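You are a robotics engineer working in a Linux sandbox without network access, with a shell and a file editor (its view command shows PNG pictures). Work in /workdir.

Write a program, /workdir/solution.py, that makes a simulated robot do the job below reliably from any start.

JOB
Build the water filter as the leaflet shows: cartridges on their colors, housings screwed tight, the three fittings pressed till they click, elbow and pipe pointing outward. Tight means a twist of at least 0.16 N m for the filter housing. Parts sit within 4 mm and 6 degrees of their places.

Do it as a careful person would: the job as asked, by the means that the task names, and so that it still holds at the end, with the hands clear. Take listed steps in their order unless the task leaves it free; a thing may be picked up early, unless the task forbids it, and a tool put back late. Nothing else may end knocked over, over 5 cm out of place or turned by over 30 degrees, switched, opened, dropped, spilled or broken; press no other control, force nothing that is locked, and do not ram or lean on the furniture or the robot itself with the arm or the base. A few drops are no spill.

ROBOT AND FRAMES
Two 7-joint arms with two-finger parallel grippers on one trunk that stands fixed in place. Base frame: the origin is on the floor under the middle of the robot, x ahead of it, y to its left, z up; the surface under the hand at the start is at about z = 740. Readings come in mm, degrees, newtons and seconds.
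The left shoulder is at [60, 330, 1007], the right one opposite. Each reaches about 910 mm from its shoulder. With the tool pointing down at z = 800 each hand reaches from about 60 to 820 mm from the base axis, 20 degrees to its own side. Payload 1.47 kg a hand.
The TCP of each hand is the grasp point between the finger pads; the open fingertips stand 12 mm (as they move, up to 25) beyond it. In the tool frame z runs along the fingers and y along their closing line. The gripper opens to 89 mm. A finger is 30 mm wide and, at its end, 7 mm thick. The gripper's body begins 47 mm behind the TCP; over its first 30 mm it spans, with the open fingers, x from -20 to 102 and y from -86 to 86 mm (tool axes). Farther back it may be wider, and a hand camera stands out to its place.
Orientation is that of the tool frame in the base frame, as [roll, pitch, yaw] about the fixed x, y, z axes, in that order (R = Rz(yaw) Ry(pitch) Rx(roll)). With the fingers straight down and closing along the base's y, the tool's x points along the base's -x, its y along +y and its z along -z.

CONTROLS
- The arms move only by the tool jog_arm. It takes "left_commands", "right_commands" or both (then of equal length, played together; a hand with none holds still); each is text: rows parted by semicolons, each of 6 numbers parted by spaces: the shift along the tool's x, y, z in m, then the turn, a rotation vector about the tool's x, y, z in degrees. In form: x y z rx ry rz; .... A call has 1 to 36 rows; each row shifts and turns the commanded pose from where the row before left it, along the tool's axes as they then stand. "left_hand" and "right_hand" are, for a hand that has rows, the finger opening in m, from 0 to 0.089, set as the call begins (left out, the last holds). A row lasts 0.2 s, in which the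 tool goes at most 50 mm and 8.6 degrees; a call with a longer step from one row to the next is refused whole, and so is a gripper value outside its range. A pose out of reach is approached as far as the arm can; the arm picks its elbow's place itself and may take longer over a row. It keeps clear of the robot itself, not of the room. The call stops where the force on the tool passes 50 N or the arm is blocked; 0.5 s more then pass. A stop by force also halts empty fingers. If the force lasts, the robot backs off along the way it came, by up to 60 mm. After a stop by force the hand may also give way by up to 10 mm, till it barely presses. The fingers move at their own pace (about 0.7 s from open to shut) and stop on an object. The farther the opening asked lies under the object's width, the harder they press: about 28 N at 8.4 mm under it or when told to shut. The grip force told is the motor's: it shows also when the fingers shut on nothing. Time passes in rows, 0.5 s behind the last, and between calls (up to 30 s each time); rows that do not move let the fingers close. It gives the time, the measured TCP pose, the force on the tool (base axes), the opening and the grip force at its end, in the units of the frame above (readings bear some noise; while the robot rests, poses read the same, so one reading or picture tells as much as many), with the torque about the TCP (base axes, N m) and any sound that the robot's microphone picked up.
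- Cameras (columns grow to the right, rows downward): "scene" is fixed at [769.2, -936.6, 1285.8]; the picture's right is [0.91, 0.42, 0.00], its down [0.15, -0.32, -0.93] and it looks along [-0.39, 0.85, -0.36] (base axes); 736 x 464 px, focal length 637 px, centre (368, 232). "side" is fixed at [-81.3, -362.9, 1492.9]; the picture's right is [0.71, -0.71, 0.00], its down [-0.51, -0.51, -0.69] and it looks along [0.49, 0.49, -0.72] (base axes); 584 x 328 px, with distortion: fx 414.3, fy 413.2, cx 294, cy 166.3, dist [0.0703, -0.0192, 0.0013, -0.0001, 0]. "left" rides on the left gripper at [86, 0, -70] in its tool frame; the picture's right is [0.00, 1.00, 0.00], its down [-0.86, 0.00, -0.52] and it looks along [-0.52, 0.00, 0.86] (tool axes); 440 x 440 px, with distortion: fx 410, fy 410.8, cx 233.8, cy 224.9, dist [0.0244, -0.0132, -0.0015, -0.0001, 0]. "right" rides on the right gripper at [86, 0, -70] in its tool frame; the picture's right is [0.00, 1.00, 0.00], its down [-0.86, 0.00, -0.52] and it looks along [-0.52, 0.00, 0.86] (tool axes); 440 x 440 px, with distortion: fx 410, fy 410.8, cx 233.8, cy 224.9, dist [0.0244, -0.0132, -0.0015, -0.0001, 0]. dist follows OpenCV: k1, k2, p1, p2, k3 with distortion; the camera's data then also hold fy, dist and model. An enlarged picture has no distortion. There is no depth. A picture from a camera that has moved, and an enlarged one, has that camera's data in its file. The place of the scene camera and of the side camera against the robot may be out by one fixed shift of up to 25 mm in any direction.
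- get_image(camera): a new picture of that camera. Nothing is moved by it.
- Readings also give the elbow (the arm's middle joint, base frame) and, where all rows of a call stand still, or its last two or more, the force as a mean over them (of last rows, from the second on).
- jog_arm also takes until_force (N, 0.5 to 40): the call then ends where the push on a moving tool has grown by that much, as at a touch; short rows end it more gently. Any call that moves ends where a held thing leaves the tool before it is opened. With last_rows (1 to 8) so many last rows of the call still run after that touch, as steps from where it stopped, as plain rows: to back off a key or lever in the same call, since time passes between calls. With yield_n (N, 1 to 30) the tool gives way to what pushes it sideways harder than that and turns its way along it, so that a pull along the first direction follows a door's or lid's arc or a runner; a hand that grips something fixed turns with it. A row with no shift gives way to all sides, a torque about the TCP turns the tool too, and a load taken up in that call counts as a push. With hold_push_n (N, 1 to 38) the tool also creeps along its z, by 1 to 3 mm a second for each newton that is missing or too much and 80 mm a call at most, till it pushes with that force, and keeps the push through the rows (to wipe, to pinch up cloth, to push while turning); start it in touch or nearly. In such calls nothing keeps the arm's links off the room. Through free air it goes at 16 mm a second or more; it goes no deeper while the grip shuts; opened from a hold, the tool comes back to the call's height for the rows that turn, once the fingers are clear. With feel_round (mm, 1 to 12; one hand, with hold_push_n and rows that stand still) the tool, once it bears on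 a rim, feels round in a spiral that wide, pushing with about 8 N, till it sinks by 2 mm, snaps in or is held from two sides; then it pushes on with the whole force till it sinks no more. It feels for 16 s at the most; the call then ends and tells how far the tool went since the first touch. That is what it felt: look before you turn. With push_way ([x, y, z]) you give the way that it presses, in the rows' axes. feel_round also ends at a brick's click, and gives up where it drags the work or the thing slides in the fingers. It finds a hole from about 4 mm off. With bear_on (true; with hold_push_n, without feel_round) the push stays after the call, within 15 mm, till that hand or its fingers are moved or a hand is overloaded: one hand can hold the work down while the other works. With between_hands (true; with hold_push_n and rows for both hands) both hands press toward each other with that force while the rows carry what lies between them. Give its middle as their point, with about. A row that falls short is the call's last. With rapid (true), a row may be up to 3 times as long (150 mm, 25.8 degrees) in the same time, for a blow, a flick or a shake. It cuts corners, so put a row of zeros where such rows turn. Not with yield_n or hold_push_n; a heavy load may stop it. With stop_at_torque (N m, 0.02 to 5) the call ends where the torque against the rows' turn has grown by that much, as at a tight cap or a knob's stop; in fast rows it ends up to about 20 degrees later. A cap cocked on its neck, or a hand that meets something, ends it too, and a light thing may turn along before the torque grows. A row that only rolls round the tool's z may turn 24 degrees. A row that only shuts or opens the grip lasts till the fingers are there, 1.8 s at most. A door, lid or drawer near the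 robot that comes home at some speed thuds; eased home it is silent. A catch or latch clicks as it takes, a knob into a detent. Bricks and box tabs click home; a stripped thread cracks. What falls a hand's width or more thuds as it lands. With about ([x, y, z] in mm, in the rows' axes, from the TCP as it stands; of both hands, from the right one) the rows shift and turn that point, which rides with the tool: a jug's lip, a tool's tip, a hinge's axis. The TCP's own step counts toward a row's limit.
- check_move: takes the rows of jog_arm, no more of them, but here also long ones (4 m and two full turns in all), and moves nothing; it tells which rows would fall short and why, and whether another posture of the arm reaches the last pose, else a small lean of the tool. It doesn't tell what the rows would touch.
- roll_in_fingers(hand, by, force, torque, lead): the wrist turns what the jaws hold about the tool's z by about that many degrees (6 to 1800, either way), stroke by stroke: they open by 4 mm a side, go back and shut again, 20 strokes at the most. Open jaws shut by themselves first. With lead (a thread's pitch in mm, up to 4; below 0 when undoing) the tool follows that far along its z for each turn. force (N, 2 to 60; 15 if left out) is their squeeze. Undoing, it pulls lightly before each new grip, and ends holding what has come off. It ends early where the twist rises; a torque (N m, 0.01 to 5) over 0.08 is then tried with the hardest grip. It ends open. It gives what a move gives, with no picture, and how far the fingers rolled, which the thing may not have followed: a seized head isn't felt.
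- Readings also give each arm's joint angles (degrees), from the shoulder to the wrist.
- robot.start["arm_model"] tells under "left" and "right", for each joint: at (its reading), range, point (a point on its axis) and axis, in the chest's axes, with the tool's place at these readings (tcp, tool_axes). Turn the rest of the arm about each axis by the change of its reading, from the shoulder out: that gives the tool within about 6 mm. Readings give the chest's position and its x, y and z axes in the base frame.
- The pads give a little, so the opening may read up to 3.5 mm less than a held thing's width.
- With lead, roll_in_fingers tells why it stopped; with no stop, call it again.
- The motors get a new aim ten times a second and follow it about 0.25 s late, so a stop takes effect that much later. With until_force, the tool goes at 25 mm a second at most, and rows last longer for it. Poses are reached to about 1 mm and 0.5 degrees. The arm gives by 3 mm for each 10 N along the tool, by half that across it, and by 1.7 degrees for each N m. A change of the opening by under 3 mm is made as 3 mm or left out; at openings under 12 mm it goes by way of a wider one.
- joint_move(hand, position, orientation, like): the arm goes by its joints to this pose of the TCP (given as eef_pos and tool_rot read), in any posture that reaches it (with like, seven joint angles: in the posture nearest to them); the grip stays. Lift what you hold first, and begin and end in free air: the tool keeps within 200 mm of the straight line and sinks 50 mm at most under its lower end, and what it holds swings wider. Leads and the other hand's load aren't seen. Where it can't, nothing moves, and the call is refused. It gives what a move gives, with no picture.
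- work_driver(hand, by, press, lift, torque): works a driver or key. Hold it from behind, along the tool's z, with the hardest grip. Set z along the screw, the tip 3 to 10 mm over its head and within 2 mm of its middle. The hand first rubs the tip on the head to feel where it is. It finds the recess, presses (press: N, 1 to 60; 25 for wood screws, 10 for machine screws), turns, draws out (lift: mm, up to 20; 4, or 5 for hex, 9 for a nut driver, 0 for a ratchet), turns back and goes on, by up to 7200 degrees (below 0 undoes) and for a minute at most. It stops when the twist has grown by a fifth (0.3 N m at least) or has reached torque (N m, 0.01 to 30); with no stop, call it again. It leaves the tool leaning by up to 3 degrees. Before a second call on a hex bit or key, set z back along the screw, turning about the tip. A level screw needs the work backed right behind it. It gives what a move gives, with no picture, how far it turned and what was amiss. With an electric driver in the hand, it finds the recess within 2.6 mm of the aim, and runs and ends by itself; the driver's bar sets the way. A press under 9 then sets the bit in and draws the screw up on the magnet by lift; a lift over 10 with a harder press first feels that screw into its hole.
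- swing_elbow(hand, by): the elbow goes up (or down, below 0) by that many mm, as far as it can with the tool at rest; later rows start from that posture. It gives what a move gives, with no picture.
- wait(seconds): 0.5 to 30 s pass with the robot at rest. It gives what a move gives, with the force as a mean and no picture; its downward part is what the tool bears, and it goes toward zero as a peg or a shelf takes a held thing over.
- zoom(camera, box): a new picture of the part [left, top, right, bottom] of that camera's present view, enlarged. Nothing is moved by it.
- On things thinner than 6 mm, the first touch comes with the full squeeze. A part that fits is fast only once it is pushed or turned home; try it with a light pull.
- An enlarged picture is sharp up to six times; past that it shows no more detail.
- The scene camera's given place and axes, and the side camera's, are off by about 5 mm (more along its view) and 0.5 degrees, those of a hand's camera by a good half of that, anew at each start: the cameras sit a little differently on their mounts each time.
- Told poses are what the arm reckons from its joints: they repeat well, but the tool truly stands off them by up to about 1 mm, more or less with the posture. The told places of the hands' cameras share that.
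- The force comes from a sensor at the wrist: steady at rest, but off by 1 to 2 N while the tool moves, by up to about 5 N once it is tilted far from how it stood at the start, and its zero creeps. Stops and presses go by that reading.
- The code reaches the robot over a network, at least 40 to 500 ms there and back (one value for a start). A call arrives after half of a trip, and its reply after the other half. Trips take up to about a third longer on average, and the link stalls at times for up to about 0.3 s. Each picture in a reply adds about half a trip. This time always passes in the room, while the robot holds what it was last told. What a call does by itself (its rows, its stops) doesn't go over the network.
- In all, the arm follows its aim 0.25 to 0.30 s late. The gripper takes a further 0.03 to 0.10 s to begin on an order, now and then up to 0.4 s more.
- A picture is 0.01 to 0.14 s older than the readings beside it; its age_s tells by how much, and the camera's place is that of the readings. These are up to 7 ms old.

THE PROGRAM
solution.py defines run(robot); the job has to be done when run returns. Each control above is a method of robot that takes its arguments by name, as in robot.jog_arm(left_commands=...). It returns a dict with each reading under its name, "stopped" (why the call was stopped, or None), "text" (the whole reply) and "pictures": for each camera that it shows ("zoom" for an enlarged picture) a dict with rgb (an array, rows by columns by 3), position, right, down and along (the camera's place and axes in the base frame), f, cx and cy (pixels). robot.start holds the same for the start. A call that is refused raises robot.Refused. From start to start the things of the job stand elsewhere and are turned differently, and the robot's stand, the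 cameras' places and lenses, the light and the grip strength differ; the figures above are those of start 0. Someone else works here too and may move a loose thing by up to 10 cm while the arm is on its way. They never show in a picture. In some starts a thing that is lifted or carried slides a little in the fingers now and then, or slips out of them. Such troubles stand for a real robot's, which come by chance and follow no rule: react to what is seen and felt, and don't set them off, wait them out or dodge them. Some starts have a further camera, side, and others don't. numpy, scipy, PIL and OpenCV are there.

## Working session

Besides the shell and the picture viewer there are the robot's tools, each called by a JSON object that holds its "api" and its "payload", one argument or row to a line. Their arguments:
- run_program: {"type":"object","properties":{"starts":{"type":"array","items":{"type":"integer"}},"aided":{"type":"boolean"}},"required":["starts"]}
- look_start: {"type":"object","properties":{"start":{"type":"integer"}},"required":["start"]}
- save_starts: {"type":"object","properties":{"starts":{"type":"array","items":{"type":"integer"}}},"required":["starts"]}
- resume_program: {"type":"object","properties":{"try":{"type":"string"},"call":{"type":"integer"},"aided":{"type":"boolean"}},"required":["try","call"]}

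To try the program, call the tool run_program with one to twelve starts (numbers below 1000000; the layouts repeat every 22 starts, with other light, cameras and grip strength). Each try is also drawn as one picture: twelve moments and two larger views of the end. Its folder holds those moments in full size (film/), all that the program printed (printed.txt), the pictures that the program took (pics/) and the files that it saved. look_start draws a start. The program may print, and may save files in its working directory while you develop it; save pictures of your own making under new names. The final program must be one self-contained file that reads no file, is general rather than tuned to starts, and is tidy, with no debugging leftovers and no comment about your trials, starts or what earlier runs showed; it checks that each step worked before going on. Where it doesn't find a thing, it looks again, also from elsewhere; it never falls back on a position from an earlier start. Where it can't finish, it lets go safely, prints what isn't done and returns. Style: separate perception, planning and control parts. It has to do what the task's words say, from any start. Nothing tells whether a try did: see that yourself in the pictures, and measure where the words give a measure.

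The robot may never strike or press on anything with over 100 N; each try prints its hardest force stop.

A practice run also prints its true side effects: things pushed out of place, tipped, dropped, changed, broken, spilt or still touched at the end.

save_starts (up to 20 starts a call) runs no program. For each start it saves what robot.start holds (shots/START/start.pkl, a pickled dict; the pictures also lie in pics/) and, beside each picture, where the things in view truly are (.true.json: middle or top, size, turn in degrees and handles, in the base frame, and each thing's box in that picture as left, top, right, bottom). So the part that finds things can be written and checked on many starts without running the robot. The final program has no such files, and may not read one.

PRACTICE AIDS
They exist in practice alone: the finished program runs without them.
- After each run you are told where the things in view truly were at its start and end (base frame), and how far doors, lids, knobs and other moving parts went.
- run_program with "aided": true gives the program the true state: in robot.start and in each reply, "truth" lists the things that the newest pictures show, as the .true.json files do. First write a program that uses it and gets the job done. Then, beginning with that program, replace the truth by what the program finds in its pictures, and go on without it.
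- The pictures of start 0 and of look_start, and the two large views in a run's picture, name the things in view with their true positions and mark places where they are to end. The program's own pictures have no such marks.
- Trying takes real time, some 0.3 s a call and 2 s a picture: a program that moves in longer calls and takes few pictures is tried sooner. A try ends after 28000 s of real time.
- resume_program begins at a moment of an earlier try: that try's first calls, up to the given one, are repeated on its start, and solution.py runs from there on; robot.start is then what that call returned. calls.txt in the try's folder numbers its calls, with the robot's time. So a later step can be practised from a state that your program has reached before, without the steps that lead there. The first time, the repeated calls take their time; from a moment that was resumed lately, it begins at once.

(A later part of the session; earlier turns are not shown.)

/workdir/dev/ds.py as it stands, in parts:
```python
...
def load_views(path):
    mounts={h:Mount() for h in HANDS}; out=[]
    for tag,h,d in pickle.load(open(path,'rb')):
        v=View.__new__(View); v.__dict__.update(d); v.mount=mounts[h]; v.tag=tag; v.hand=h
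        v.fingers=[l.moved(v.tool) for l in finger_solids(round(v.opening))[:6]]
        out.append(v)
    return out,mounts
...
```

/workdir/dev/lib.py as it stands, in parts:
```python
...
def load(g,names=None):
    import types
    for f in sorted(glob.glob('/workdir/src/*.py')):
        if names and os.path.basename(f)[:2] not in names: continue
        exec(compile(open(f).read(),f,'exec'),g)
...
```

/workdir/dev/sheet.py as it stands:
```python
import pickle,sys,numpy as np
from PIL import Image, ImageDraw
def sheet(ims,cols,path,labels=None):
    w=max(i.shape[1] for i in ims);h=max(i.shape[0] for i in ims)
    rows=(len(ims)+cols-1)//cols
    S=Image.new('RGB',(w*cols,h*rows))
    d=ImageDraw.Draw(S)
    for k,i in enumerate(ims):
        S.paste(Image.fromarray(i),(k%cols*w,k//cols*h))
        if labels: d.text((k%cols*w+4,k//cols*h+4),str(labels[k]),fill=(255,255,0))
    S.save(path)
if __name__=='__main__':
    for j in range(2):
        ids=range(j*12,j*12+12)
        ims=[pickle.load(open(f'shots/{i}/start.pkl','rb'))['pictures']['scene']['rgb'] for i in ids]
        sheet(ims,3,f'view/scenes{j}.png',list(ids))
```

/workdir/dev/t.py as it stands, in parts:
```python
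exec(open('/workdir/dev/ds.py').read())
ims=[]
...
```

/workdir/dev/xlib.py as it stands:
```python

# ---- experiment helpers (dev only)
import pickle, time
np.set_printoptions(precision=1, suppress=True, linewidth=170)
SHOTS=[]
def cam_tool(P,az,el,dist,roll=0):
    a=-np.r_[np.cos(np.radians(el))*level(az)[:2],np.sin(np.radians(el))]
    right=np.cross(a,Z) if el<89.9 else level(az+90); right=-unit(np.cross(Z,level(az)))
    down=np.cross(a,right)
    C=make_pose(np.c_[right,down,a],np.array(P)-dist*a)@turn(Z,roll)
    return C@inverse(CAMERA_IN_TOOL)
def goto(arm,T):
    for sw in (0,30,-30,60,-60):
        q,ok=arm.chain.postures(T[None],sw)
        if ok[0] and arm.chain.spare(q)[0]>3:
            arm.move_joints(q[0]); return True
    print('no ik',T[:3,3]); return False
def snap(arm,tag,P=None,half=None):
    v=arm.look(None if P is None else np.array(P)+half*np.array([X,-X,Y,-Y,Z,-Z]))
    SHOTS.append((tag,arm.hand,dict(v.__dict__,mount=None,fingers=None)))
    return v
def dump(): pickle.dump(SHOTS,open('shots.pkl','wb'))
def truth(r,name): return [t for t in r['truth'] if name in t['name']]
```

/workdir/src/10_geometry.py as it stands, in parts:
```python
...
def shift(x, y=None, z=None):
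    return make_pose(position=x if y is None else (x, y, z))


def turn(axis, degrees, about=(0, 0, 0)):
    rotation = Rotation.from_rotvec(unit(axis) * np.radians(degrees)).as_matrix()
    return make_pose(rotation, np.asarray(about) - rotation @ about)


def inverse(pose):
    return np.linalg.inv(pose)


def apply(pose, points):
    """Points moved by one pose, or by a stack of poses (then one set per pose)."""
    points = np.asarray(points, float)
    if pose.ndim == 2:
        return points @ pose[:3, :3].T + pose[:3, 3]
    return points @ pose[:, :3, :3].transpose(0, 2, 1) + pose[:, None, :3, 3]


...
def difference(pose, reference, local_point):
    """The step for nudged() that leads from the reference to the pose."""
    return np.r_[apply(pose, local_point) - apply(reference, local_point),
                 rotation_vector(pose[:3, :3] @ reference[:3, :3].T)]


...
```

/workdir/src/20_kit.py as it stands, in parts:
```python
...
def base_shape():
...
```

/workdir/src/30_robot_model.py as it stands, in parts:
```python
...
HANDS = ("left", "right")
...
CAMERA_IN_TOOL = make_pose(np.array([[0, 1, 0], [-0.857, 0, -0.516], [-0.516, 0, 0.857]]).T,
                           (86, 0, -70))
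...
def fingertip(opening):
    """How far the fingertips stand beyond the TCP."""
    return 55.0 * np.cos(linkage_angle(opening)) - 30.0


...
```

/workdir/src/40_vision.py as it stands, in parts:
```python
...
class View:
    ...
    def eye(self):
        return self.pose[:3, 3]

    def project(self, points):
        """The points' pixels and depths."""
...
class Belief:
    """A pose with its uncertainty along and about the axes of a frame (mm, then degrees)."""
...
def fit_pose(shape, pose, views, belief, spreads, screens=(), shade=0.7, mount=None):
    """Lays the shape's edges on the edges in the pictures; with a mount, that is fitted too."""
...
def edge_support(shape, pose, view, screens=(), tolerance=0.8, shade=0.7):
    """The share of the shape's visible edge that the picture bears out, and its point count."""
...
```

{"api": "run_program", "payload": {
  "starts": [44,45,47,48,49,50,52,53,54,56,57,58],
  "aided": true
}}

```text
start 44: the program ran to its end; ended at 84 s after 58 calls; force stops 0; side effects: none; picture: runs/009_start44/film.png
truly, at the start (base frame, mm): water filter base middle [402.0, 130.0, 774.0], turned -90.0 degrees; riser tube middle [540.0, -76.0, 786.0], turned -90.0 degrees; white sediment cartridge middle [534.0, 192.0, 792.0], turned -168.0 degrees; riser tube middle [470.0, -76.0, 786.0], turned -90.0 degrees; black carbon cartridge middle [579.0, 126.0, 792.0], turned -176.0 degrees; riser tube middle [400.0, -75.0, 786.0], turned -90.0 degrees; orange mineral cartridge middle [508.0, 71.0, 792.0], turned -15.0 degrees; filter housing middle [553.0, 500.0, 780.0], turned -16.0 degrees; filter housing middle [388.0, 539.0, 780.0], turned -17.0 degrees; filter housing middle [306.0, -171.0, 780.0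], turned -173.0 degrees; inlet elbow middle [476.0, 349.0, 762.0], turned 100.0 degrees; red flow knob middle [276.0, 58.0, 764.0], turned -122.0 degrees; outlet pipe middle [597.0, 30.0, 760.0], turned 148.0 degrees; green kit board middle [432.0, 130.0, 757.0], turned -90.0 degrees; water filter leaflet middle [750.0, 61.0, 873.0], turned -88.0 degrees
truly, at the end (base frame, mm): water filter base middle [402.0, 130.0, 774.0], turned -90.0 degrees; riser tube middle [540.0, -76.0, 786.0], turned -90.0 degrees; white sediment cartridge middle [534.0, 192.0, 792.0], turned -168.0 degrees; riser tube middle [470.0, -76.0, 786.0], turned -90.0 degrees; black carbon cartridge middle [579.0, 126.0, 792.0], turned -176.0 degrees; riser tube middle [400.0, -75.0, 786.0], turned -90.0 degrees; orange mineral cartridge middle [508.0, 71.0, 792.0], turned -15.0 degrees; filter housing middle [553.0, 500.0, 780.0], turned -16.0 degrees; filter housing middle [388.0, 539.0, 780.0], turned -17.0 degrees; filter housing middle [306.0, -171.0, 780.0], turned -173.0 degrees; inlet elbow middle [476.0, 349.0, 762.0], turned 100.0 degrees; red flow knob middle [276.0, 58.0, 764.0], turned -122.0 degrees; outlet pipe middle [597.0, 30.0, 760.0], turned 148.0 degrees

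start 45: the program ran to its end; ended at 69 s after 58 calls; force stops 0; side effects: none; picture: runs/009_start45/film.png
truly, at the start (base frame, mm): water filter base middle [376.0, 70.0, 774.0], turned 62.0 degrees; riser tube middle [536.0, -140.0, 786.0], turned -91.0 degrees; white sediment cartridge middle [590.0, 376.0, 792.0], turned -160.0 degrees; riser tube middle [467.0, -138.0, 786.0], turned -91.0 degrees; black carbon cartridge middle [548.0, 174.0, 792.0], turned 95.0 degrees; riser tube middle [397.0, -137.0, 786.0], turned -91.0 degrees; orange mineral cartridge middle [584.0, 435.0, 792.0], turned -178.0 degrees; filter housing middle [392.0, 323.0, 780.0], turned 74.0 degrees; filter housing middle [375.0, 459.0, 780.0], turned 163.0 degrees; filter housing middle [549.0, -291.0, 780.0], turned -170.0 degrees; inlet elbow middle [561.0, 260.0, 762.0], turned -150.0 degrees; red flow knob middle [536.0, -60.0, 764.0], turned 83.0 degrees; outlet pipe middle [484.0, -208.0, 761.0], turned 121.0 degrees; green kit board middle [431.0, 67.0, 757.0], turned -91.0 degrees; water filter leaflet middle [775.0, 45.0, 873.0], turned -84.0 degrees
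truly, at the end (base frame, mm): water filter base middle [376.0, 70.0, 774.0], turned 62.0 degrees; riser tube middle [536.0, -140.0, 786.0], turned -91.0 degrees; white sediment cartridge middle [590.0, 376.0, 792.0], turned -160.0 degrees; riser tube middle [467.0, -138.0, 786.0], turned -91.0 degrees; black carbon cartridge middle [548.0, 174.0, 792.0], turned 95.0 degrees; riser tube middle [397.0, -137.0, 786.0], turned -91.0 degrees; orange mineral cartridge middle [584.0, 435.0, 792.0], turned -178.0 degrees; filter housing middle [392.0, 323.0, 780.0], turned 74.0 degrees; filter housing middle [375.0, 459.0, 780.0], turned 163.0 degrees; filter housing middle [549.0, -291.0, 780.0], turned -170.0 degrees; inlet elbow middle [561.0, 260.0, 762.0], turned -150.0 degrees; red flow knob middle [536.0, -60.0, 764.0], turned 83.0 degrees; outlet pipe middle [484.0, -208.0, 761.0], turned 121.0 degrees

start 47: the program ran to its end; ended at 86 s after 58 calls; force stops 0; side effects: none; picture: runs/009_start47/film.png
truly, at the start (base frame, mm): water filter base middle [535.0, 30.0, 774.0], turned -105.0 degrees; riser tube middle [689.0, -152.0, 786.0], turned -90.0 degrees; white sediment cartridge middle [559.0, 322.0, 792.0], turned 144.0 degrees; riser tube middle [619.0, -152.0, 786.0], turned -90.0 degrees; black carbon cartridge middle [461.0, 397.0, 792.0], turned 120.0 degrees; riser tube middle [549.0, -152.0, 786.0], turned -90.0 degrees; orange mineral cartridge middle [660.0, 453.0, 792.0], turned -55.0 degrees; filter housing middle [640.0, 333.0, 780.0], turned 84.0 degrees; filter housing middle [440.0, 285.0, 780.0], turned -105.0 degrees; filter housing middle [716.0, -3.0, 780.0], turned 9.0 degrees; inlet elbow middle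 [719.0, 373.0, 762.0], turned 51.0 degrees; red flow knob middle [633.0, -189.0, 764.0], turned -163.0 degrees; outlet pipe middle [566.0, -270.0, 761.0], turned -24.0 degrees; green kit board middle [579.0, 53.0, 757.0], turned -90.0 degrees
truly, at the end (base frame, mm): water filter base middle [535.0, 30.0, 774.0], turned -105.0 degrees; riser tube middle [689.0, -152.0, 786.0], turned -90.0 degrees; white sediment cartridge middle [559.0, 322.0, 792.0], turned 144.0 degrees; riser tube middle [619.0, -152.0, 786.0], turned -90.0 degrees; black carbon cartridge middle [461.0, 397.0, 792.0], turned 120.0 degrees; riser tube middle [549.0, -152.0, 786.0], turned -90.0 degrees; orange mineral cartridge middle [660.0, 453.0, 792.0], turned -55.0 degrees; filter housing middle [640.0, 333.0, 780.0], turned 84.0 degrees; filter housing middle [440.0, 285.0, 780.0], turned -105.0 degrees; filter housing middle [716.0, -3.0, 780.0], turned 9.0 degrees; inlet elbow middle [719.0, 373.0, 762.0], turned 51.0 degrees; red flow knob middle [633.0, -189.0, 764.0], turned -163.0 degrees; outlet pipe middle [566.0, -270.0, 761.0], turned -24.0 degrees

start 48: the program ran to its end; ended at 47 s after 38 calls; force stops 0; side effects: none; picture: runs/009_start48/film.png
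truly, at the start (base frame, mm): water filter base middle [622.0, 294.0, 774.0], turned -1.0 degrees; riser tube middle [694.0, -81.0, 786.0], turned -90.0 degrees; white sediment cartridge middle [673.0, 83.0, 792.0], turned -36.0 degrees; riser tube middle [624.0, -81.0, 786.0], turned -90.0 degrees; black carbon cartridge middle [570.0, 449.0, 792.0], turned 134.0 degrees; riser tube middle [554.0, -80.0, 786.0], turned -90.0 degrees; orange mineral cartridge middle [745.0, 458.0, 792.0], turned -168.0 degrees; filter housing middle [670.0, 505.0, 780.0], turned 28.0 degrees; filter housing middle [431.0, 283.0, 780.0], turned 142.0 degrees; filter housing middle [567.0, -195.0, 780.0], turned -49.0 degrees; inlet elbow middle [438.0, 127.0, 762.0], turned 56.0 degrees; red flow knob middle [663.0, 184.0, 764.0], turned 27.0 degrees; outlet pipe middle [717.0, -257.0, 761.0], turned 177.0 degrees; green kit board middle [585.0, 125.0, 757.0], turned -90.0 degrees
truly, at the end (base frame, mm): water filter base middle [622.0, 294.0, 774.0], turned -1.0 degrees; riser tube middle [694.0, -81.0, 786.0], turned -90.0 degrees; white sediment cartridge middle [673.0, 83.0, 792.0], turned -36.0 degrees; riser tube middle [624.0, -81.0, 786.0], turned -90.0 degrees; black carbon cartridge middle [570.0, 449.0, 792.0], turned 134.0 degrees; riser tube middle [554.0, -80.0, 786.0], turned -90.0 degrees; orange mineral cartridge middle [745.0, 458.0, 792.0], turned -168.0 degrees; filter housing middle [670.0, 505.0, 780.0], turned 28.0 degrees; filter housing middle [431.0, 283.0, 780.0], turned 142.0 degrees; filter housing middle [567.0, -195.0, 780.0], turned -49.0 degrees; inlet elbow middle [438.0, 127.0, 762.0], turned 56.0 degrees; red flow knob middle [663.0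, 184.0, 764.0], turned 27.0 degrees; outlet pipe middle [717.0, -257.0, 761.0], turned 177.0 degrees

start 49: the program ran to its end; ended at 84 s after 58 calls; force stops 0; side effects: none; picture: runs/009_start49/film.png
truly, at the start (base frame, mm): water filter base middle [531.0, 58.0, 774.0], turned -174.0 degrees; riser tube middle [635.0, -159.0, 786.0], turned -90.0 degrees; white sediment cartridge middle [555.0, 196.0, 792.0], turned 93.0 degrees; riser tube middle [565.0, -159.0, 786.0], turned -90.0 degrees; black carbon cartridge middle [555.0, 277.0, 792.0], turned 134.0 degrees; riser tube middle [495.0, -160.0, 786.0], turned -90.0 degrees; orange mineral cartridge middle [413.0, 257.0, 792.0], turned -112.0 degrees; filter housing middle [491.0, 462.0, 780.0], turned 70.0 degrees; filter housing middle [525.0, 351.0, 780.0], turned 60.0 degrees; filter housing middle [380.0, -306.0, 780.0], turned -124.0 degrees; inlet elbow middle [371.0, 384.0, 762.0], turned -46.0 degrees; red flow knob middle [429.0, -64.0, 764.0], turned 119.0 degrees; outlet pipe middle [408.0, -208.0, 761.0], turned 106.0 degrees; green kit board middle [523.0, 45.0, 757.0], turned -90.0 degrees
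truly, at the end (base frame, mm): water filter base middle [531.0, 58.0, 774.0], turned -174.0 degrees; riser tube middle [635.0, -159.0, 786.0], turned -90.0 degrees; white sediment cartridge middle [555.0, 196.0, 792.0], turned 93.0 degrees; riser tube middle [565.0, -159.0, 786.0], turned -90.0 degrees; black carbon cartridge middle [555.0, 277.0, 792.0], turned 134.0 degrees; riser tube middle [495.0, -160.0, 786.0], turned -90.0 degrees; orange mineral cartridge middle [413.0, 257.0, 792.0], turned -112.0 degrees; filter housing middle [491.0, 462.0, 780.0], turned 70.0 degrees; filter housing middle [525.0, 351.0, 780.0], turned 60.0 degrees; filter housing middle [380.0, -306.0, 780.0], turned -124.0 degrees; inlet elbow middle [371.0, 384.0, 762.0], turned -46.0 degrees; red flow knob middle [429.0, -64.0, 764.0], turned 119.0 degrees; outlet pipe middle [408.0, -208.0, 761.0], turned 106.0 degrees

start 50: the program ran to its end; ended at 73 s after 58 calls; force stops 0; side effects: none; picture: runs/009_start50/film.png
truly, at the start (base frame, mm): water filter base middle [487.0, -54.0, 775.0], turned 24.0 degrees; riser tube middle [637.0, -209.0, 786.0], turned -91.0 degrees; white sediment cartridge middle [691.0, 101.0, 792.0], turned -19.0 degrees; riser tube middle [567.0, -208.0, 786.0], turned -91.0 degrees; black carbon cartridge middle [433.0, 349.0, 792.0], turned 173.0 degrees; riser tube middle [497.0, -206.0, 786.0], turned -91.0 degrees; orange mineral cartridge middle [563.0, 288.0, 792.0], turned -22.0 degrees; filter housing middle [685.0, 340.0, 780.0], turned 106.0 degrees; filter housing middle [569.0, 373.0, 780.0], turned 24.0 degrees; filter housing middle [583.0, -387.0, 780.0], turned 6.0 degrees; inlet elbow middle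 [624.0, 139.0, 762.0], turned 53.0 degrees; red flow knob middle [510.0, -357.0, 764.0], turned 51.0 degrees; outlet pipe middle [428.0, -369.0, 761.0], turned -178.0 degrees; green kit board middle [532.0, -2.0, 757.0], turned -91.0 degrees; water filter leaflet middle [854.0, -69.0, 873.0], turned -84.0 degrees
truly, at the end (base frame, mm): water filter base middle [487.0, -54.0, 775.0], turned 24.0 degrees; riser tube middle [637.0, -209.0, 786.0], turned -91.0 degrees; white sediment cartridge middle [691.0, 101.0, 792.0], turned -19.0 degrees; riser tube middle [567.0, -208.0, 786.0], turned -91.0 degrees; black carbon cartridge middle [433.0, 349.0, 792.0], turned 173.0 degrees; riser tube middle [497.0, -206.0, 786.0], turned -91.0 degrees; orange mineral cartridge middle [563.0, 288.0, 792.0], turned -22.0 degrees; filter housing middle [685.0, 340.0, 780.0], turned 106.0 degrees; filter housing middle [569.0, 373.0, 780.0], turned 24.0 degrees; filter housing middle [583.0, -387.0, 780.0], turned 6.0 degrees; inlet elbow middle [624.0, 139.0, 762.0], turned 53.0 degrees; red flow knob middle [510.0, -357.0, 764.0], turned 51.0 degrees; outlet pipe middle [428.0, -369.0, 761.0], turned -178.0 degrees

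start 52: the program ran to its end; ended at 48 s after 38 calls; force stops 0; side effects: none; picture: runs/009_start52/film.png
truly, at the start (base frame, mm): water filter base middle [587.0, 185.0, 774.0], turned -62.0 degrees; riser tube middle [643.0, -43.0, 786.0], turned -90.0 degrees; white sediment cartridge middle [388.0, 467.0, 792.0], turned 119.0 degrees; riser tube middle [573.0, -44.0, 786.0], turned -90.0 degrees; black carbon cartridge middle [372.0, 236.0, 792.0], turned 77.0 degrees; riser tube middle [503.0, -45.0, 786.0], turned -90.0 degrees; orange mineral cartridge middle [760.0, 469.0, 759.0], turned 87.0 degrees; filter housing middle [542.0, 462.0, 780.0], turned -153.0 degrees; filter housing middle [513.0, 553.0, 780.0], turned -165.0 degrees; filter housing middle [414.0, -35.0, 780.0], turned -157.0 degrees; inlet elbow middle [433.0, 538.0, 762.0], turned -89.0 degrees; red flow knob middle [347.0, 106.0, 752.0], turned 177.0 degrees; outlet pipe middle [379.0, -115.0, 755.0], turned 12.0 degrees; green kit board middle [531.0, 161.0, 757.0], turned -90.0 degrees
truly, at the end (base frame, mm): water filter base middle [587.0, 185.0, 774.0], turned -62.0 degrees; riser tube middle [643.0, -43.0, 786.0], turned -90.0 degrees; white sediment cartridge middle [388.0, 467.0, 792.0], turned 119.0 degrees; riser tube middle [573.0, -44.0, 786.0], turned -90.0 degrees; black carbon cartridge middle [372.0, 236.0, 792.0], turned 77.0 degrees; riser tube middle [503.0, -45.0, 786.0], turned -90.0 degrees; orange mineral cartridge middle [760.0, 469.0, 759.0], turned 87.0 degrees; filter housing middle [542.0, 462.0, 780.0], turned -153.0 degrees; filter housing middle [513.0, 553.0, 780.0], turned -165.0 degrees; filter housing middle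 [414.0, -35.0, 780.0], turned -157.0 degrees; inlet elbow middle [433.0, 538.0, 762.0], turned -89.0 degrees; red flow knob middle [347.0, 106.0, 752.0], turned 177.0 degrees; outlet pipe middle [379.0, -115.0, 755.0], turned 12.0 degrees

start 53: the program ran to its end; ended at 75 s after 58 calls; force stops 0; side effects: none; picture: runs/009_start53/film.png
truly, at the start (base frame, mm): water filter base middle [550.0, -21.0, 774.0], turned -90.0 degrees; riser tube middle [689.0, -227.0, 786.0], turned -90.0 degrees; white sediment cartridge middle [418.0, 10.0, 792.0], turned -167.0 degrees; riser tube middle [619.0, -227.0, 786.0], turned -90.0 degrees; black carbon cartridge middle [667.0, -135.0, 792.0], turned 124.0 degrees; riser tube middle [549.0, -226.0, 786.0], turned -90.0 degrees; orange mineral cartridge middle [447.0, 302.0, 792.0], turned -65.0 degrees; filter housing middle [673.0, -13.0, 780.0], turned 164.0 degrees; filter housing middle [664.0, 118.0, 780.0], turned -32.0 degrees; filter housing middle [623.0, -360.0, 780.0], turned 169.0 degrees; inlet elbow middle [579.0, 392.0, 762.0], turned -33.0 degrees; red flow knob middle [399.0, -128.0, 757.0], turned 114.0 degrees; outlet pipe middle [697.0, -311.0, 761.0], turned -13.0 degrees; green kit board middle [580.0, -22.0, 757.0], turned -90.0 degrees
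truly, at the end (base frame, mm): water filter base middle [550.0, -21.0, 774.0], turned -90.0 degrees; riser tube middle [689.0, -227.0, 786.0], turned -90.0 degrees; white sediment cartridge middle [418.0, 10.0, 792.0], turned -167.0 degrees; riser tube middle [619.0, -227.0, 786.0], turned -90.0 degrees; black carbon cartridge middle [667.0, -135.0, 792.0], turned 124.0 degrees; riser tube middle [549.0, -226.0, 786.0], turned -90.0 degrees; orange mineral cartridge middle [447.0, 302.0, 792.0], turned -65.0 degrees; filter housing middle [673.0, -13.0, 780.0], turned 164.0 degrees; filter housing middle [664.0, 118.0, 780.0], turned -32.0 degrees; filter housing middle [623.0, -360.0, 780.0], turned 169.0 degrees; inlet elbow middle [579.0, 392.0, 762.0], turned -33.0 degrees; red flow knob middle [399.0, -128.0, 757.0], turned 114.0 degrees; outlet pipe middle [697.0, -311.0, 761.0], turned -13.0 degrees

start 54: the program ran to its end; ended at 69 s after 58 calls; force stops 0; side effects: none; picture: runs/009_start54/film.png
truly, at the start (base frame, mm): water filter base middle [443.0, 64.0, 774.0], turned 82.0 degrees; riser tube middle [588.0, -161.0, 786.0], turned -91.0 degrees; white sediment cartridge middle [613.0, 445.0, 792.0], turned -82.0 degrees; riser tube middle [518.0, -160.0, 786.0], turned -91.0 degrees; black carbon cartridge middle [623.0, 68.0, 792.0], turned -152.0 degrees; riser tube middle [448.0, -159.0, 786.0], turned -91.0 degrees; orange mineral cartridge middle [576.0, 291.0, 792.0], turned -145.0 degrees; filter housing middle [442.0, 259.0, 780.0], turned -90.0 degrees; filter housing middle [589.0, 178.0, 780.0], turned 139.0 degrees; filter housing middle [593.0, -333.0, 780.0], turned -22.0 degrees; inlet elbow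 middle [356.0, 267.0, 762.0], turned -73.0 degrees; red flow knob middle [508.0, -360.0, 764.0], turned 154.0 degrees; outlet pipe middle [313.0, -150.0, 753.0], turned 85.0 degrees; green kit board middle [480.0, 45.0, 757.0], turned -91.0 degrees; water filter leaflet middle [784.0, -16.0, 873.0], turned -84.0 degrees
truly, at the end (base frame, mm): water filter base middle [443.0, 64.0, 774.0], turned 82.0 degrees; riser tube middle [588.0, -161.0, 786.0], turned -91.0 degrees; white sediment cartridge middle [613.0, 445.0, 792.0], turned -82.0 degrees; riser tube middle [518.0, -160.0, 786.0], turned -91.0 degrees; black carbon cartridge middle [623.0, 68.0, 792.0], turned -152.0 degrees; riser tube middle [448.0, -159.0, 786.0], turned -91.0 degrees; orange mineral cartridge middle [576.0, 291.0, 792.0], turned -145.0 degrees; filter housing middle [442.0, 259.0, 780.0], turned -90.0 degrees; filter housing middle [589.0, 178.0, 780.0], turned 139.0 degrees; filter housing middle [593.0, -333.0, 780.0], turned -22.0 degrees; inlet elbow middle [356.0, 267.0, 762.0], turned -73.0 degrees; red flow knob middle [508.0, -360.0, 764.0], turned 154.0 degrees; outlet pipe middle [313.0, -150.0, 753.0], turned 85.0 degrees

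start 56: the program ran to its end; ended at 95 s after 58 calls; force stops 0; side effects: none; picture: runs/009_start56/film.png
truly, at the start (base frame, mm): water filter base middle [434.0, 11.0, 774.0], turned -88.0 degrees; riser tube middle [544.0, -229.0, 786.0], turned -90.0 degrees; white sediment cartridge middle [415.0, 287.0, 792.0], turned -33.0 degrees; riser tube middle [474.0, -230.0, 786.0], turned -90.0 degrees; black carbon cartridge middle [563.0, 36.0, 792.0], turned 148.0 degrees; riser tube middle [404.0, -230.0, 786.0], turned -90.0 degrees; orange mineral cartridge middle [302.0, -13.0, 792.0], turned -35.0 degrees; filter housing middle [312.0, 335.0, 780.0], turned 43.0 degrees; filter housing middle [299.0, 88.0, 780.0], turned -45.0 degrees; filter housing middle [318.0, -212.0, 780.0], turned 136.0 degrees; inlet elbow middle [574.0, 137.0, 762.0], turned -132.0 degrees; red flow knob middle [301.0, -82.0, 764.0], turned -172.0 degrees; outlet pipe middle [498.0, -362.0, 761.0], turned -90.0 degrees; green kit board middle [433.0, -25.0, 757.0], turned -90.0 degrees; water filter leaflet middle [757.0, -168.0, 873.0], turned -93.0 degrees
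truly, at the end (base frame, mm): water filter base middle [434.0, 11.0, 774.0], turned -88.0 degrees; riser tube middle [544.0, -229.0, 786.0], turned -90.0 degrees; white sediment cartridge middle [415.0, 287.0, 792.0], turned -33.0 degrees; riser tube middle [474.0, -230.0, 786.0], turned -90.0 degrees; black carbon cartridge middle [563.0, 36.0, 792.0], turned 148.0 degrees; riser tube middle [404.0, -230.0, 786.0], turned -90.0 degrees; orange mineral cartridge middle [302.0, -13.0, 792.0], turned -35.0 degrees; filter housing middle [312.0, 335.0, 780.0], turned 43.0 degrees; filter housing middle [299.0, 88.0, 780.0], turned -45.0 degrees; filter housing middle [318.0, -212.0, 780.0], turned 136.0 degrees; inlet elbow middle [574.0, 137.0, 762.0], turned -132.0 degrees; red flow knob middle [301.0, -82.0, 764.0], turned -172.0 degrees; outlet pipe middle [498.0, -362.0, 761.0], turned -90.0 degrees

start 57: the program ran to its end; ended at 70 s after 58 calls; force stops 0; side effects: none; picture: runs/009_start57/film.png
truly, at the start (base frame, mm): water filter base middle [582.0, -64.0, 774.0], turned 164.0 degrees; riser tube middle [686.0, -200.0, 786.0], turned -91.0 degrees; white sediment cartridge middle [806.0, 325.0, 759.0], turned -90.0 degrees; riser tube middle [616.0, -199.0, 786.0], turned -91.0 degrees; black carbon cartridge middle [429.0, 102.0, 792.0], turned 52.0 degrees; riser tube middle [546.0, -198.0, 786.0], turned -91.0 degrees; orange mineral cartridge middle [517.0, 100.0, 792.0], turned 13.0 degrees; filter housing middle [567.0, 394.0, 780.0], turned 89.0 degrees; filter housing middle [449.0, 339.0, 780.0], turned -143.0 degrees; filter housing middle [555.0, -358.0, 780.0], turned 29.0 degrees; inlet elbow middle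 [611.0, 193.0, 762.0], turned 63.0 degrees; red flow knob middle [470.0, -334.0, 764.0], turned 117.0 degrees; outlet pipe middle [485.0, -261.0, 761.0], turned -126.0 degrees; green kit board middle [578.0, 7.0, 757.0], turned -91.0 degrees
truly, at the end (base frame, mm): water filter base middle [582.0, -64.0, 774.0], turned 164.0 degrees; riser tube middle [686.0, -200.0, 786.0], turned -91.0 degrees; white sediment cartridge middle [806.0, 325.0, 759.0], turned -90.0 degrees; riser tube middle [616.0, -199.0, 786.0], turned -91.0 degrees; black carbon cartridge middle [429.0, 102.0, 792.0], turned 52.0 degrees; riser tube middle [546.0, -198.0, 786.0], turned -91.0 degrees; orange mineral cartridge middle [517.0, 100.0, 792.0], turned 13.0 degrees; filter housing middle [567.0, 394.0, 780.0], turned 89.0 degrees; filter housing middle [449.0, 339.0, 780.0], turned -143.0 degrees; filter housing middle [555.0, -358.0, 780.0], turned 29.0 degrees; inlet elbow middle [611.0, 193.0, 762.0], turned 63.0 degrees; red flow knob middle [470.0, -334.0, 764.0], turned 117.0 degrees; outlet pipe middle [485.0, -261.0, 761.0], turned -126.0 degrees

start 58: the program ran to its end; ended at 74 s after 58 calls; force stops 0; side effects: none; picture: runs/009_start58/film.png
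truly, at the start (base frame, mm): water filter base middle [498.0, 75.0, 774.0], turned 112.0 degrees; riser tube middle [578.0, -155.0, 786.0], turned -90.0 degrees; white sediment cartridge middle [686.0, 383.0, 759.0], turned 88.0 degrees; riser tube middle [508.0, -155.0, 786.0], turned -90.0 degrees; black carbon cartridge middle [374.0, 433.0, 792.0], turned -179.0 degrees; riser tube middle [438.0, -155.0, 786.0], turned -90.0 degrees; orange mineral cartridge middle [379.0, 285.0, 792.0], turned 76.0 degrees; filter housing middle [491.0, 298.0, 780.0], turned 76.0 degrees; filter housing middle [498.0, 459.0, 780.0], turned 139.0 degrees; filter housing middle [344.0, -294.0, 780.0], turned -164.0 degrees; inlet elbow middle [315.0, 85.0, 762.0], turned -105.0 degrees; red flow knob middle [333.0, -96.0, 764.0], turned -61.0 degrees; outlet pipe middle [455.0, -251.0, 761.0], turned -18.0 degrees; green kit board middle [468.0, 50.0, 757.0], turned -90.0 degrees; water filter leaflet middle [813.0, 63.0, 873.0], turned -107.0 degrees
truly, at the end (base frame, mm): water filter base middle [498.0, 75.0, 774.0], turned 112.0 degrees; riser tube middle [578.0, -155.0, 786.0], turned -90.0 degrees; white sediment cartridge middle [686.0, 383.0, 759.0], turned 88.0 degrees; riser tube middle [508.0, -155.0, 786.0], turned -90.0 degrees; black carbon cartridge middle [374.0, 433.0, 792.0], turned -179.0 degrees; riser tube middle [438.0, -155.0, 786.0], turned -90.0 degrees; orange mineral cartridge middle [379.0, 285.0, 792.0], turned 76.0 degrees; filter housing middle [491.0, 298.0, 780.0], turned 76.0 degrees; filter housing middle [498.0, 459.0, 780.0], turned 139.0 degrees; filter housing middle [344.0, -294.0, 780.0], turned -164.0 degrees; inlet elbow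 middle [315.0, 85.0, 762.0], turned -105.0 degrees; red flow knob middle [333.0, -96.0, 764.0], turned -61.0 degrees; outlet pipe middle [455.0, -251.0, 761.0], turned -18.0 degrees
```

```bash
cd /workdir
cat >> dev/ds.py <<'E'
import json,glob
def true_things(start):
    out={}
    for s in (start%22,start%22+22):
        for f in glob.glob(f'/workdir/shots/{s}/pics/*.true.json'):
            for t in json.load(open(f))['things']:
                key=(t['name'],round(t['centre'][0]/15),round(t['centre'][1]/15))
                if not any(o['name']==t['name'] and np.linalg.norm(np.subtract(o['centre'],t['centre']))<10 for o in out.values()): out[key]=t
    return list(out.values())
def true_of(start,name): return [t for t in true_things(start) if name in t['name']]
DATA=sorted(glob.glob('/workdir/runs/009_start*/shots.pkl'))
def start_of(path): return int(path.split('start')[-1].split('/')[0])
E
cat > dev/t_cal.py <<'E'
exec(open('/workdir/dev/ds.py').read())
S=base_shape(); res={}
for path in DATA:
    s=start_of(path); vs,mounts=load_views(path); t=true_of(s,'base')[0]
    for h in HANDS:
        tv=[v for v in vs if v.tag=='turn' and v.hand==h]
        if not tv: continue
        tv+=[v for v in vs if v.tag=='survey' and v.hand==h]
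        T=shift(*t['centre'][:2],784)@turn(Z,t['yaw'])
        for zs in (5,):
            T=fit_pose(S,T,tv,Belief(T,(50,50,zs,0.05,0.05,20)),(5,3,2,1,.6,.4),mount=mounts[h])
            d=difference(mounts[h].correction,np.eye(4),np.zeros(3)); a=(T[2,3].round(2),d[:3].round(1).tolist())
        T[2,3]=784
        T=fit_pose(S,T,tv,Belief(T,(50,50,0.01,0.05,0.05,20)),(2,1,.6,.4),mount=mounts[h])
        d=difference(mounts[h].correction,np.eye(4),np.zeros(3))
        print(s,h,a,'|',(T[:2,3]-t['centre'][:2]),d[:3],np.degrees(d[3:]).round(2).tolist(),[round(edge_support(S,T,v,tolerance=.5)[0],2) for v in tv[:4]])
        res[s,h]=mounts[h].correction
pickle.dump(res,open('dev/mounts.pkl','wb'))
E
python3 dev/t_cal.py
```

```text
44 left (np.float64(786.37), [0.5, 1.2, 1.7]) | [ 0.3 -1.6] [ 0.4 -1.   3.8] [-0.58, -0.05, -0.08] [0.77, 0.74, 0.76, 0.82]
44 right (np.float64(784.49), [1.1, 0.7, 1.7]) | [ 0.6 -0.5] [1.1 0.3 2.1] [-0.11, 0.1, 0.08] [0.66, 0.7, 0.71, 0.69]
45 left (np.float64(783.33), [-0.3, -3.6, 1.8]) | [ 0.  -0.8] [ 0.3 -6.2  0.4] [0.11, 0.09, 0.11] [0.79, 0.78, 0.74, 0.73]
45 right (np.float64(782.77), [2.8, 0.1, -1.9]) | [ 0.9 -0.6] [ 2.8  1.3 -3. ] [0.02, -0.19, 0.17] [0.8, 0.76, 0.72, 0.76]
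47 left (np.float64(786.3), [-1.3, 1.0, 0.9]) | [1.1 0.2] [-1.3 -0.5  2.9] [-0.2, 0.04, 0.3] [0.79, 0.78, 0.74, 0.74]
47 right (np.float64(782.71), [-0.8, 1.6, 1.2]) | [1.  0.5] [-0.8  2.7  0. ] [-0.22, 0.05, 0.04] [0.77, 0.73, 0.83, 0.82]
48 left (np.float64(785.08), [1.4, 3.2, 0.8]) | [ 1.4 -1.6] [1.4 2.2 1.7] [-0.36, 0.13, 0.11] [0.78, 0.77, 0.73, 0.76]
49 left (np.float64(784.46), [-2.6, 0.1, 1.4]) | [-1.3  0.2] [-2.6 -0.2  1.8] [0.0, -0.01, -0.07] [0.7, 0.74, 0.77, 0.78]
49 right (np.float64(783.4), [-3.2, 1.7, -1.5]) | [ 0.8 -1. ] [-3.2  2.2 -2.1] [-0.01, -0.24, 0.0] [0.72, 0.79, 0.82, 0.65]
50 left (np.float64(786.96), [-0.2, 0.7, 2.1]) | [ 1.3 -0.5] [-0.2 -0.7  4.6] [0.21, 0.23, 0.23] [0.82, 0.77, 0.72, 0.72]
50 right (np.float64(781.72), [-0.0, 0.3, -2.0]) | [1.1 0.4] [-0.1  2.3 -4. ] [0.44, -0.06, -0.07] [0.8, 0.76, 0.77, 0.77]
52 left (np.float64(785.01), [0.6, -3.4, -0.0]) | [ 0.7 -0.7] [ 0.6 -4.3  0.8] [0.13, -0.13, 0.06] [0.73, 0.77, 0.73, 0.78]
53 left (np.float64(784.52), [0.7, 0.6, -0.4]) | [0.1 0.1] [0.7 0.4 0.1] [-0.07, 0.08, 0.06] [0.73, 0.77, 0.77, 0.8]
53 right (np.float64(783.58), [1.7, -1.5, -1.3]) | [-1.4  0.2] [ 1.7 -1.1 -1.6] [0.21, -0.05, 0.01] [0.68, 0.78, 0.83, 0.74]
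54 left (np.float64(785.53), [-0.7, -2.1, 3.4]) | [0.9 0.4] [-0.7 -3.5  4.7] [0.19, -0.24, 0.08] [0.74, 0.82, 0.77, 0.76]
54 right (np.float64(785.75), [-2.8, 1.5, 5.4]) | [ 0.3 -0. ] [-2.8 -0.1  6.9] [-0.05, -0.01, 0.05] [0.83, 0.79, 0.79, 0.76]
56 left (np.float64(784.71), [0.3, -1.9, -4.2]) | [0.6 0.5] [ 0.4 -2.3 -3.6] [-0.15, 0.1, 0.24] [0.76, 0.76, 0.78, 0.84]
56 right (np.float64(783.65), [2.0, 3.0, -0.7]) | [-0.   0.4] [ 2.   3.3 -1. ] [0.0, -0.22, 0.04] [0.71, 0.75, 0.84, 0.73]
57 left (np.float64(784.32), [-0.3, 2.4, 0.7]) | [0.8 1.6] [-0.3  2.3  1. ] [-0.12, 0.17, -0.15] [0.73, 0.77, 0.72, 0.72]
57 right (np.float64(783.99), [-0.8, 0.5, 1.1]) | [-0.1 -0.3] [-0.8  0.5  1.1] [-0.17, -0.18, 0.27] [0.72, 0.72, 0.73, 0.71]
58 left (np.float64(786.29), [-0.1, -2.2, 1.3]) | [ 0.2 -1. ] [-0.  -4.2  3.4] [-0.09, -0.07, -0.24] [0.68, 0.81, 0.77, 0.79]
58 right (np.float64(783.13), [2.0, 0.5, -0.1]) | [-0.9  0.8] [ 1.9  1.3 -0.9] [0.05, -0.16, -0.13] [0.83, 0.76, 0.77, 0.74]
```

```bash
cd /workdir; cat > dev/t.py <<'E'
exec(open('/workdir/dev/ds.py').read())
M=pickle.load(open('dev/mounts.pkl','rb'))
vs,mounts=load_views('runs/009_start57/shots.pkl')
for h in HANDS: mounts[h].correction=M[57,h]
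ims=[]
sel=[v for v in vs if v.hand=='right' and v.tag=='survey'][:1]+[v for v in vs if v.hand=='right' and v.tag=='fingers']
for v in sel:
    im=cv2.resize((255*(v.rgb/255.)**0.5).astype('u1'),None,fx=3,fy=3,interpolation=cv2.INTER_CUBIC)
    g,t=v.opening/2,fingertip(v.opening)
    for s in (1,-1):
      for p in itertools.product((-15,15),(s*g,s*(g+7)),(t,t-10,t-20,t-30)):
        u=(v.project(apply(v.tool,np.array(p,float)))[0]+.5)*3-.5
        cv2.circle(im,tuple(int(x) for x in u),3,(255,0,255) if abs(p[1])==g else (0,255,255),-1)
    ims.append(im[780:]); print(v.opening,t, inverse(v.tool)@v.told)
sheet(ims,1,'view/a.png')
E
python3 dev/t.py | head -5
```

```text
88.8 12.093229859444143 [[  0.   -0.9  -0.5  85.3]
 [  1.    0.    0.    0.2]
 [ -0.   -0.5   0.9 -70.1]
 [  0.    0.    0.    1. ]]
60.1 20.812375461101993 [[  0.   -0.9  -0.5  86.8]
```

View /workdir/view/a.png

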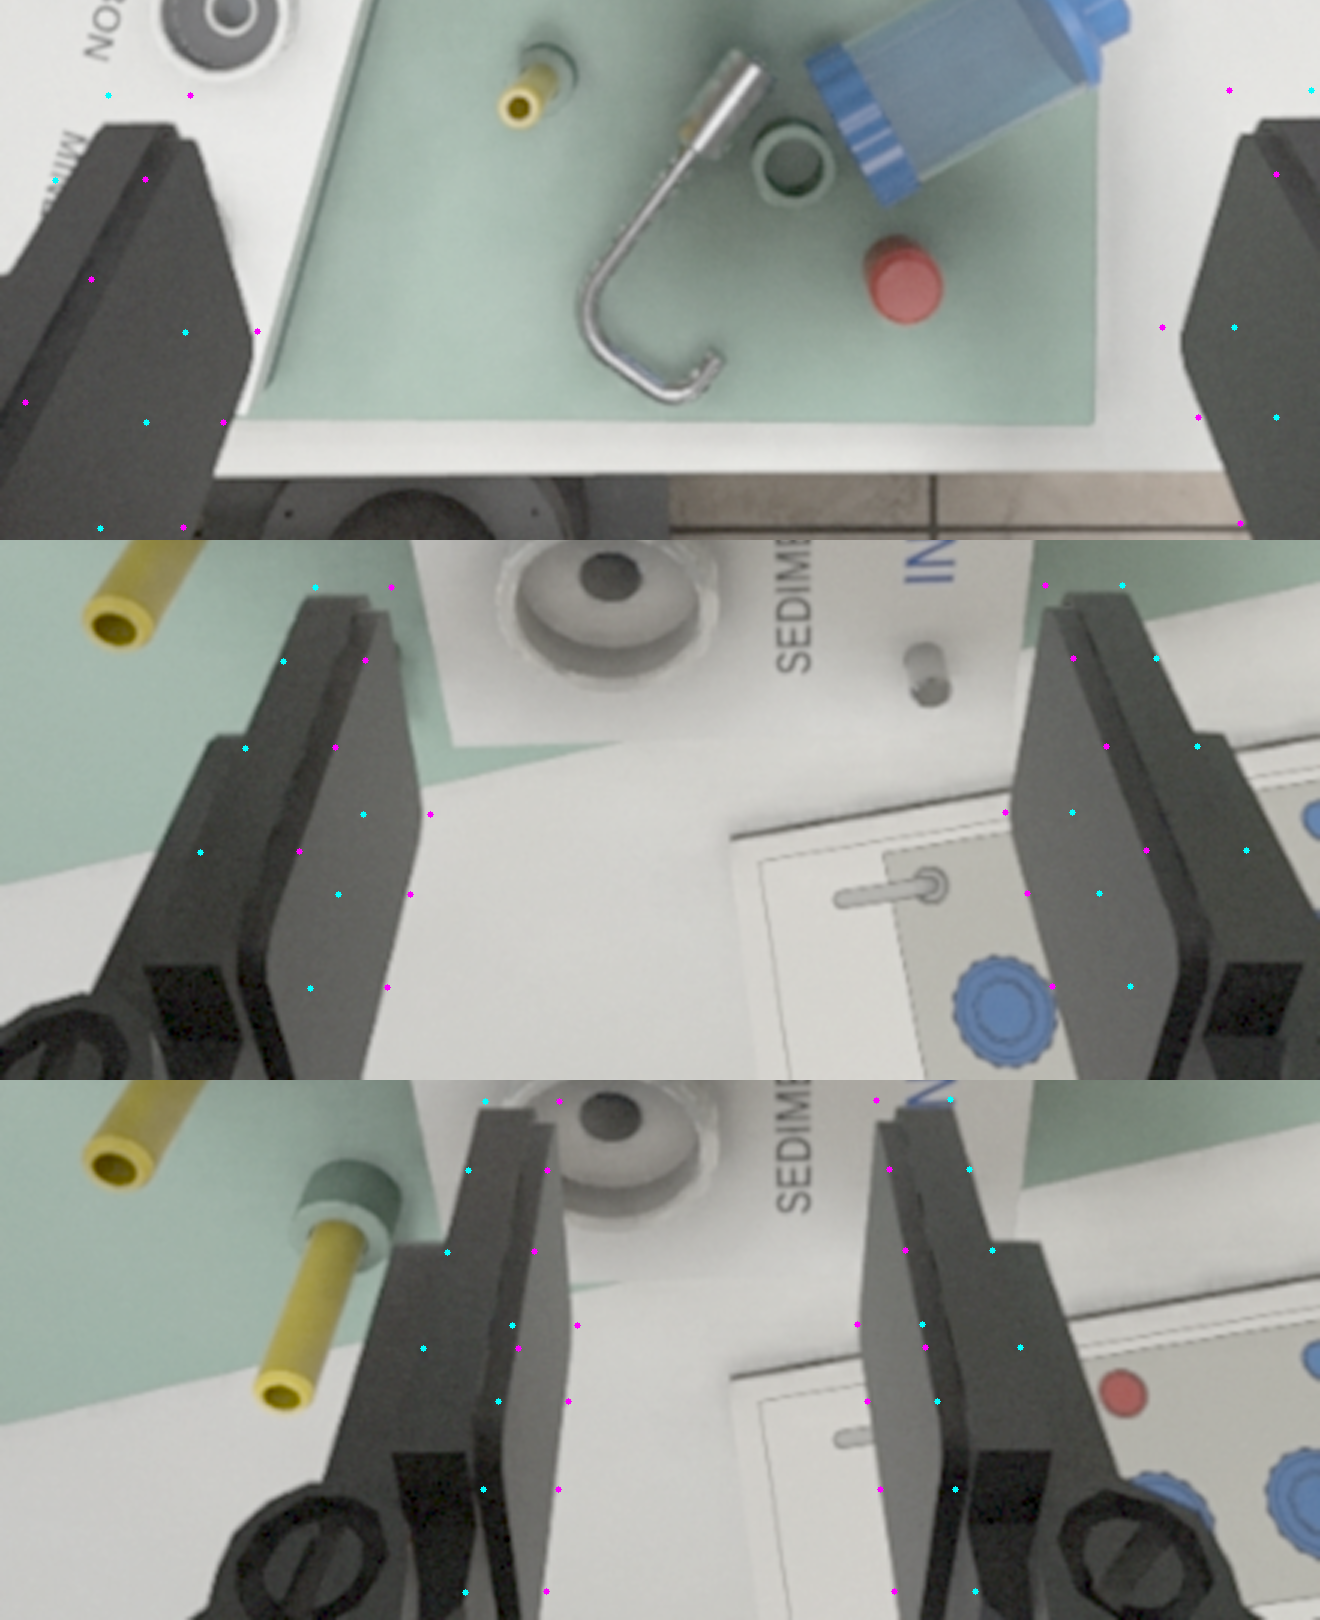

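```bash
cd /workdir; cat > dev/t.py <<'E'
exec(open('/workdir/dev/ds.py').read())
np.set_printoptions(precision=2)
for s in (57,44):
  vs,mounts=load_views(f'runs/009_start{s}/shots.pkl')
  for v in vs:
    if v.hand=='right':
        d=difference(inverse(v.tool)@v.told,CAMERA_IN_TOOL,np.zeros(3)); print(s,v.tag,d[:3],np.degrees(d[3:]),v.tool[:3,3],v.told[:3,3],v.opening)
E
python3 dev/t.py; ls runs/009_start57/pics | head -4; cat runs/009_start57/pics/$(ls runs/009_start57/pics | grep json | grep -v true| head -1)
```

```text
57 survey [-0.68  0.19 -0.06] [-0.12 -0.02 -0.09] [ 582.2 -260.4 1125.2] [ 619.8 -260.4 1229. ] 88.8
57 survey [-0.63 -0.45 -0.04] [-0.01 -0.04 -0.15] [ 582.6  -29.8 1125.5] [ 619.7  -28.8 1229.5] 88.8
57 survey [-0.46  0.05  0.65] [-0.13 -0.12 -0.1 ] [ 302.1  -30.  1125.5] [ 339.7  -30.3 1229. ] 88.8
57 survey [-0.58  0.05  0.46] [-0.11 -0.11 -0.15] [ 302.2 -259.9 1125.4] [ 339.6 -260.2 1229. ] 88.8
57 turn [0.68 0.77 0.54] [ 0.06  0.05 -0.04] [582.3 -63.8 940.1] [ 554.4 -146.  1009.4] 88.8
57 turn [0.1  0.25 0.7 ] [-0.18 -0.04 -0.09] [581.9 -63.9 939.7] [ 663.4  -90.9 1009.3] 88.8
57 turn [-0.13 -0.9   0.35] [-0.07 -0.16 -0.06] [582.1 -64.1 940. ] [ 607.7   18.  1009.5] 88.8
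57 turn [ 0.81 -0.16  0.65] [ 0.11 -0.11 -0.01] [582.  -64.  939.6] [ 499.3  -37.2 1008.8] 88.8
57 fingers [ 0.81 -0.16  0.65] [ 0.11 -0.1  -0.01] [582.  -64.  939.6] [ 499.3  -37.2 1008.8] 60.1
57 fingers [ 0.81 -0.16  0.65] [ 0.11 -0.1  -0.01] [582.  -64.  939.6] [ 499.3  -37.2 1008.8] 30.0
44 survey [0.56 0.77 1.23] [-0.09 -0.09  0.08] [ 582.2 -259.5 1126. ] [ 620.8 -260.2 1229.6] 88.9
44 survey [0.2  0.07 0.19] [ 0.11 -0.05  0.05] [ 582.6  -29.8 1125.4] [ 620.9  -30.  1229.5] 88.9
44 survey [0.53 0.85 1.16] [-0.09 -0.15  0.18] [ 302.1  -30.2 1125.6] [ 341.   -31.1 1229.1] 88.9
44 survey [0.47 1.02 0.23] [-0.05 -0.08  0.02] [ 302.6 -260.1 1125.3] [ 340.6 -261.5 1229.7] 88.9
44 turn [ 0.98 -0.3   0.7 ] [-0.04 -0.1   0.05] [402.1 130.2 939.9] [ 415.1   44.2 1009.2] 88.9
44 turn [0.57 0.97 0.9 ] [ 0.03 -0.04  0.12] [401.9 130.4 939.5] [ 487.5  141.6 1008.9] 88.9
44 turn [-0.89  0.39  0.95] [ 0.05 -0.1   0.08] [401.8 130.1 940. ] [ 389.5  214.2 1009.2] 88.9
44 turn [-0.16 -0.95  0.85] [ 0.01 -0.02  0.15] [402.2 130.2 939.6] [ 317.3  116.7 1008.6] 88.9
44 fingers [-0.14 -1.05  0.75] [ 0.01 -0.02  0.15] [402.2 130.3 939.5] [ 317.3  116.7 1008.6] 60.1
44 fingers [-0.14 -1.05  0.75] [ 0.01 -0.02  0.15] [402.2 130.3 939.5] [ 317.3  116.7 1008.6] 29.9
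000_left.json
000_left.png
000_right.json
000_right.png
{"position": [299.3, 68.4, 1136.4], "right": [-0.0035, 1.0, -0.0011], "down": [0.8551, 0.0036, 0.5184], "along": [0.5184, 0.0009, -0.8551], "f": 410.0, "cx": 233.8, "cy": 224.9, "fy": 410.8, "dist": [0.0244, -0.0132, -0.0015, -0.0001, 0], "model": "radial", "age_s": 0.025}
```

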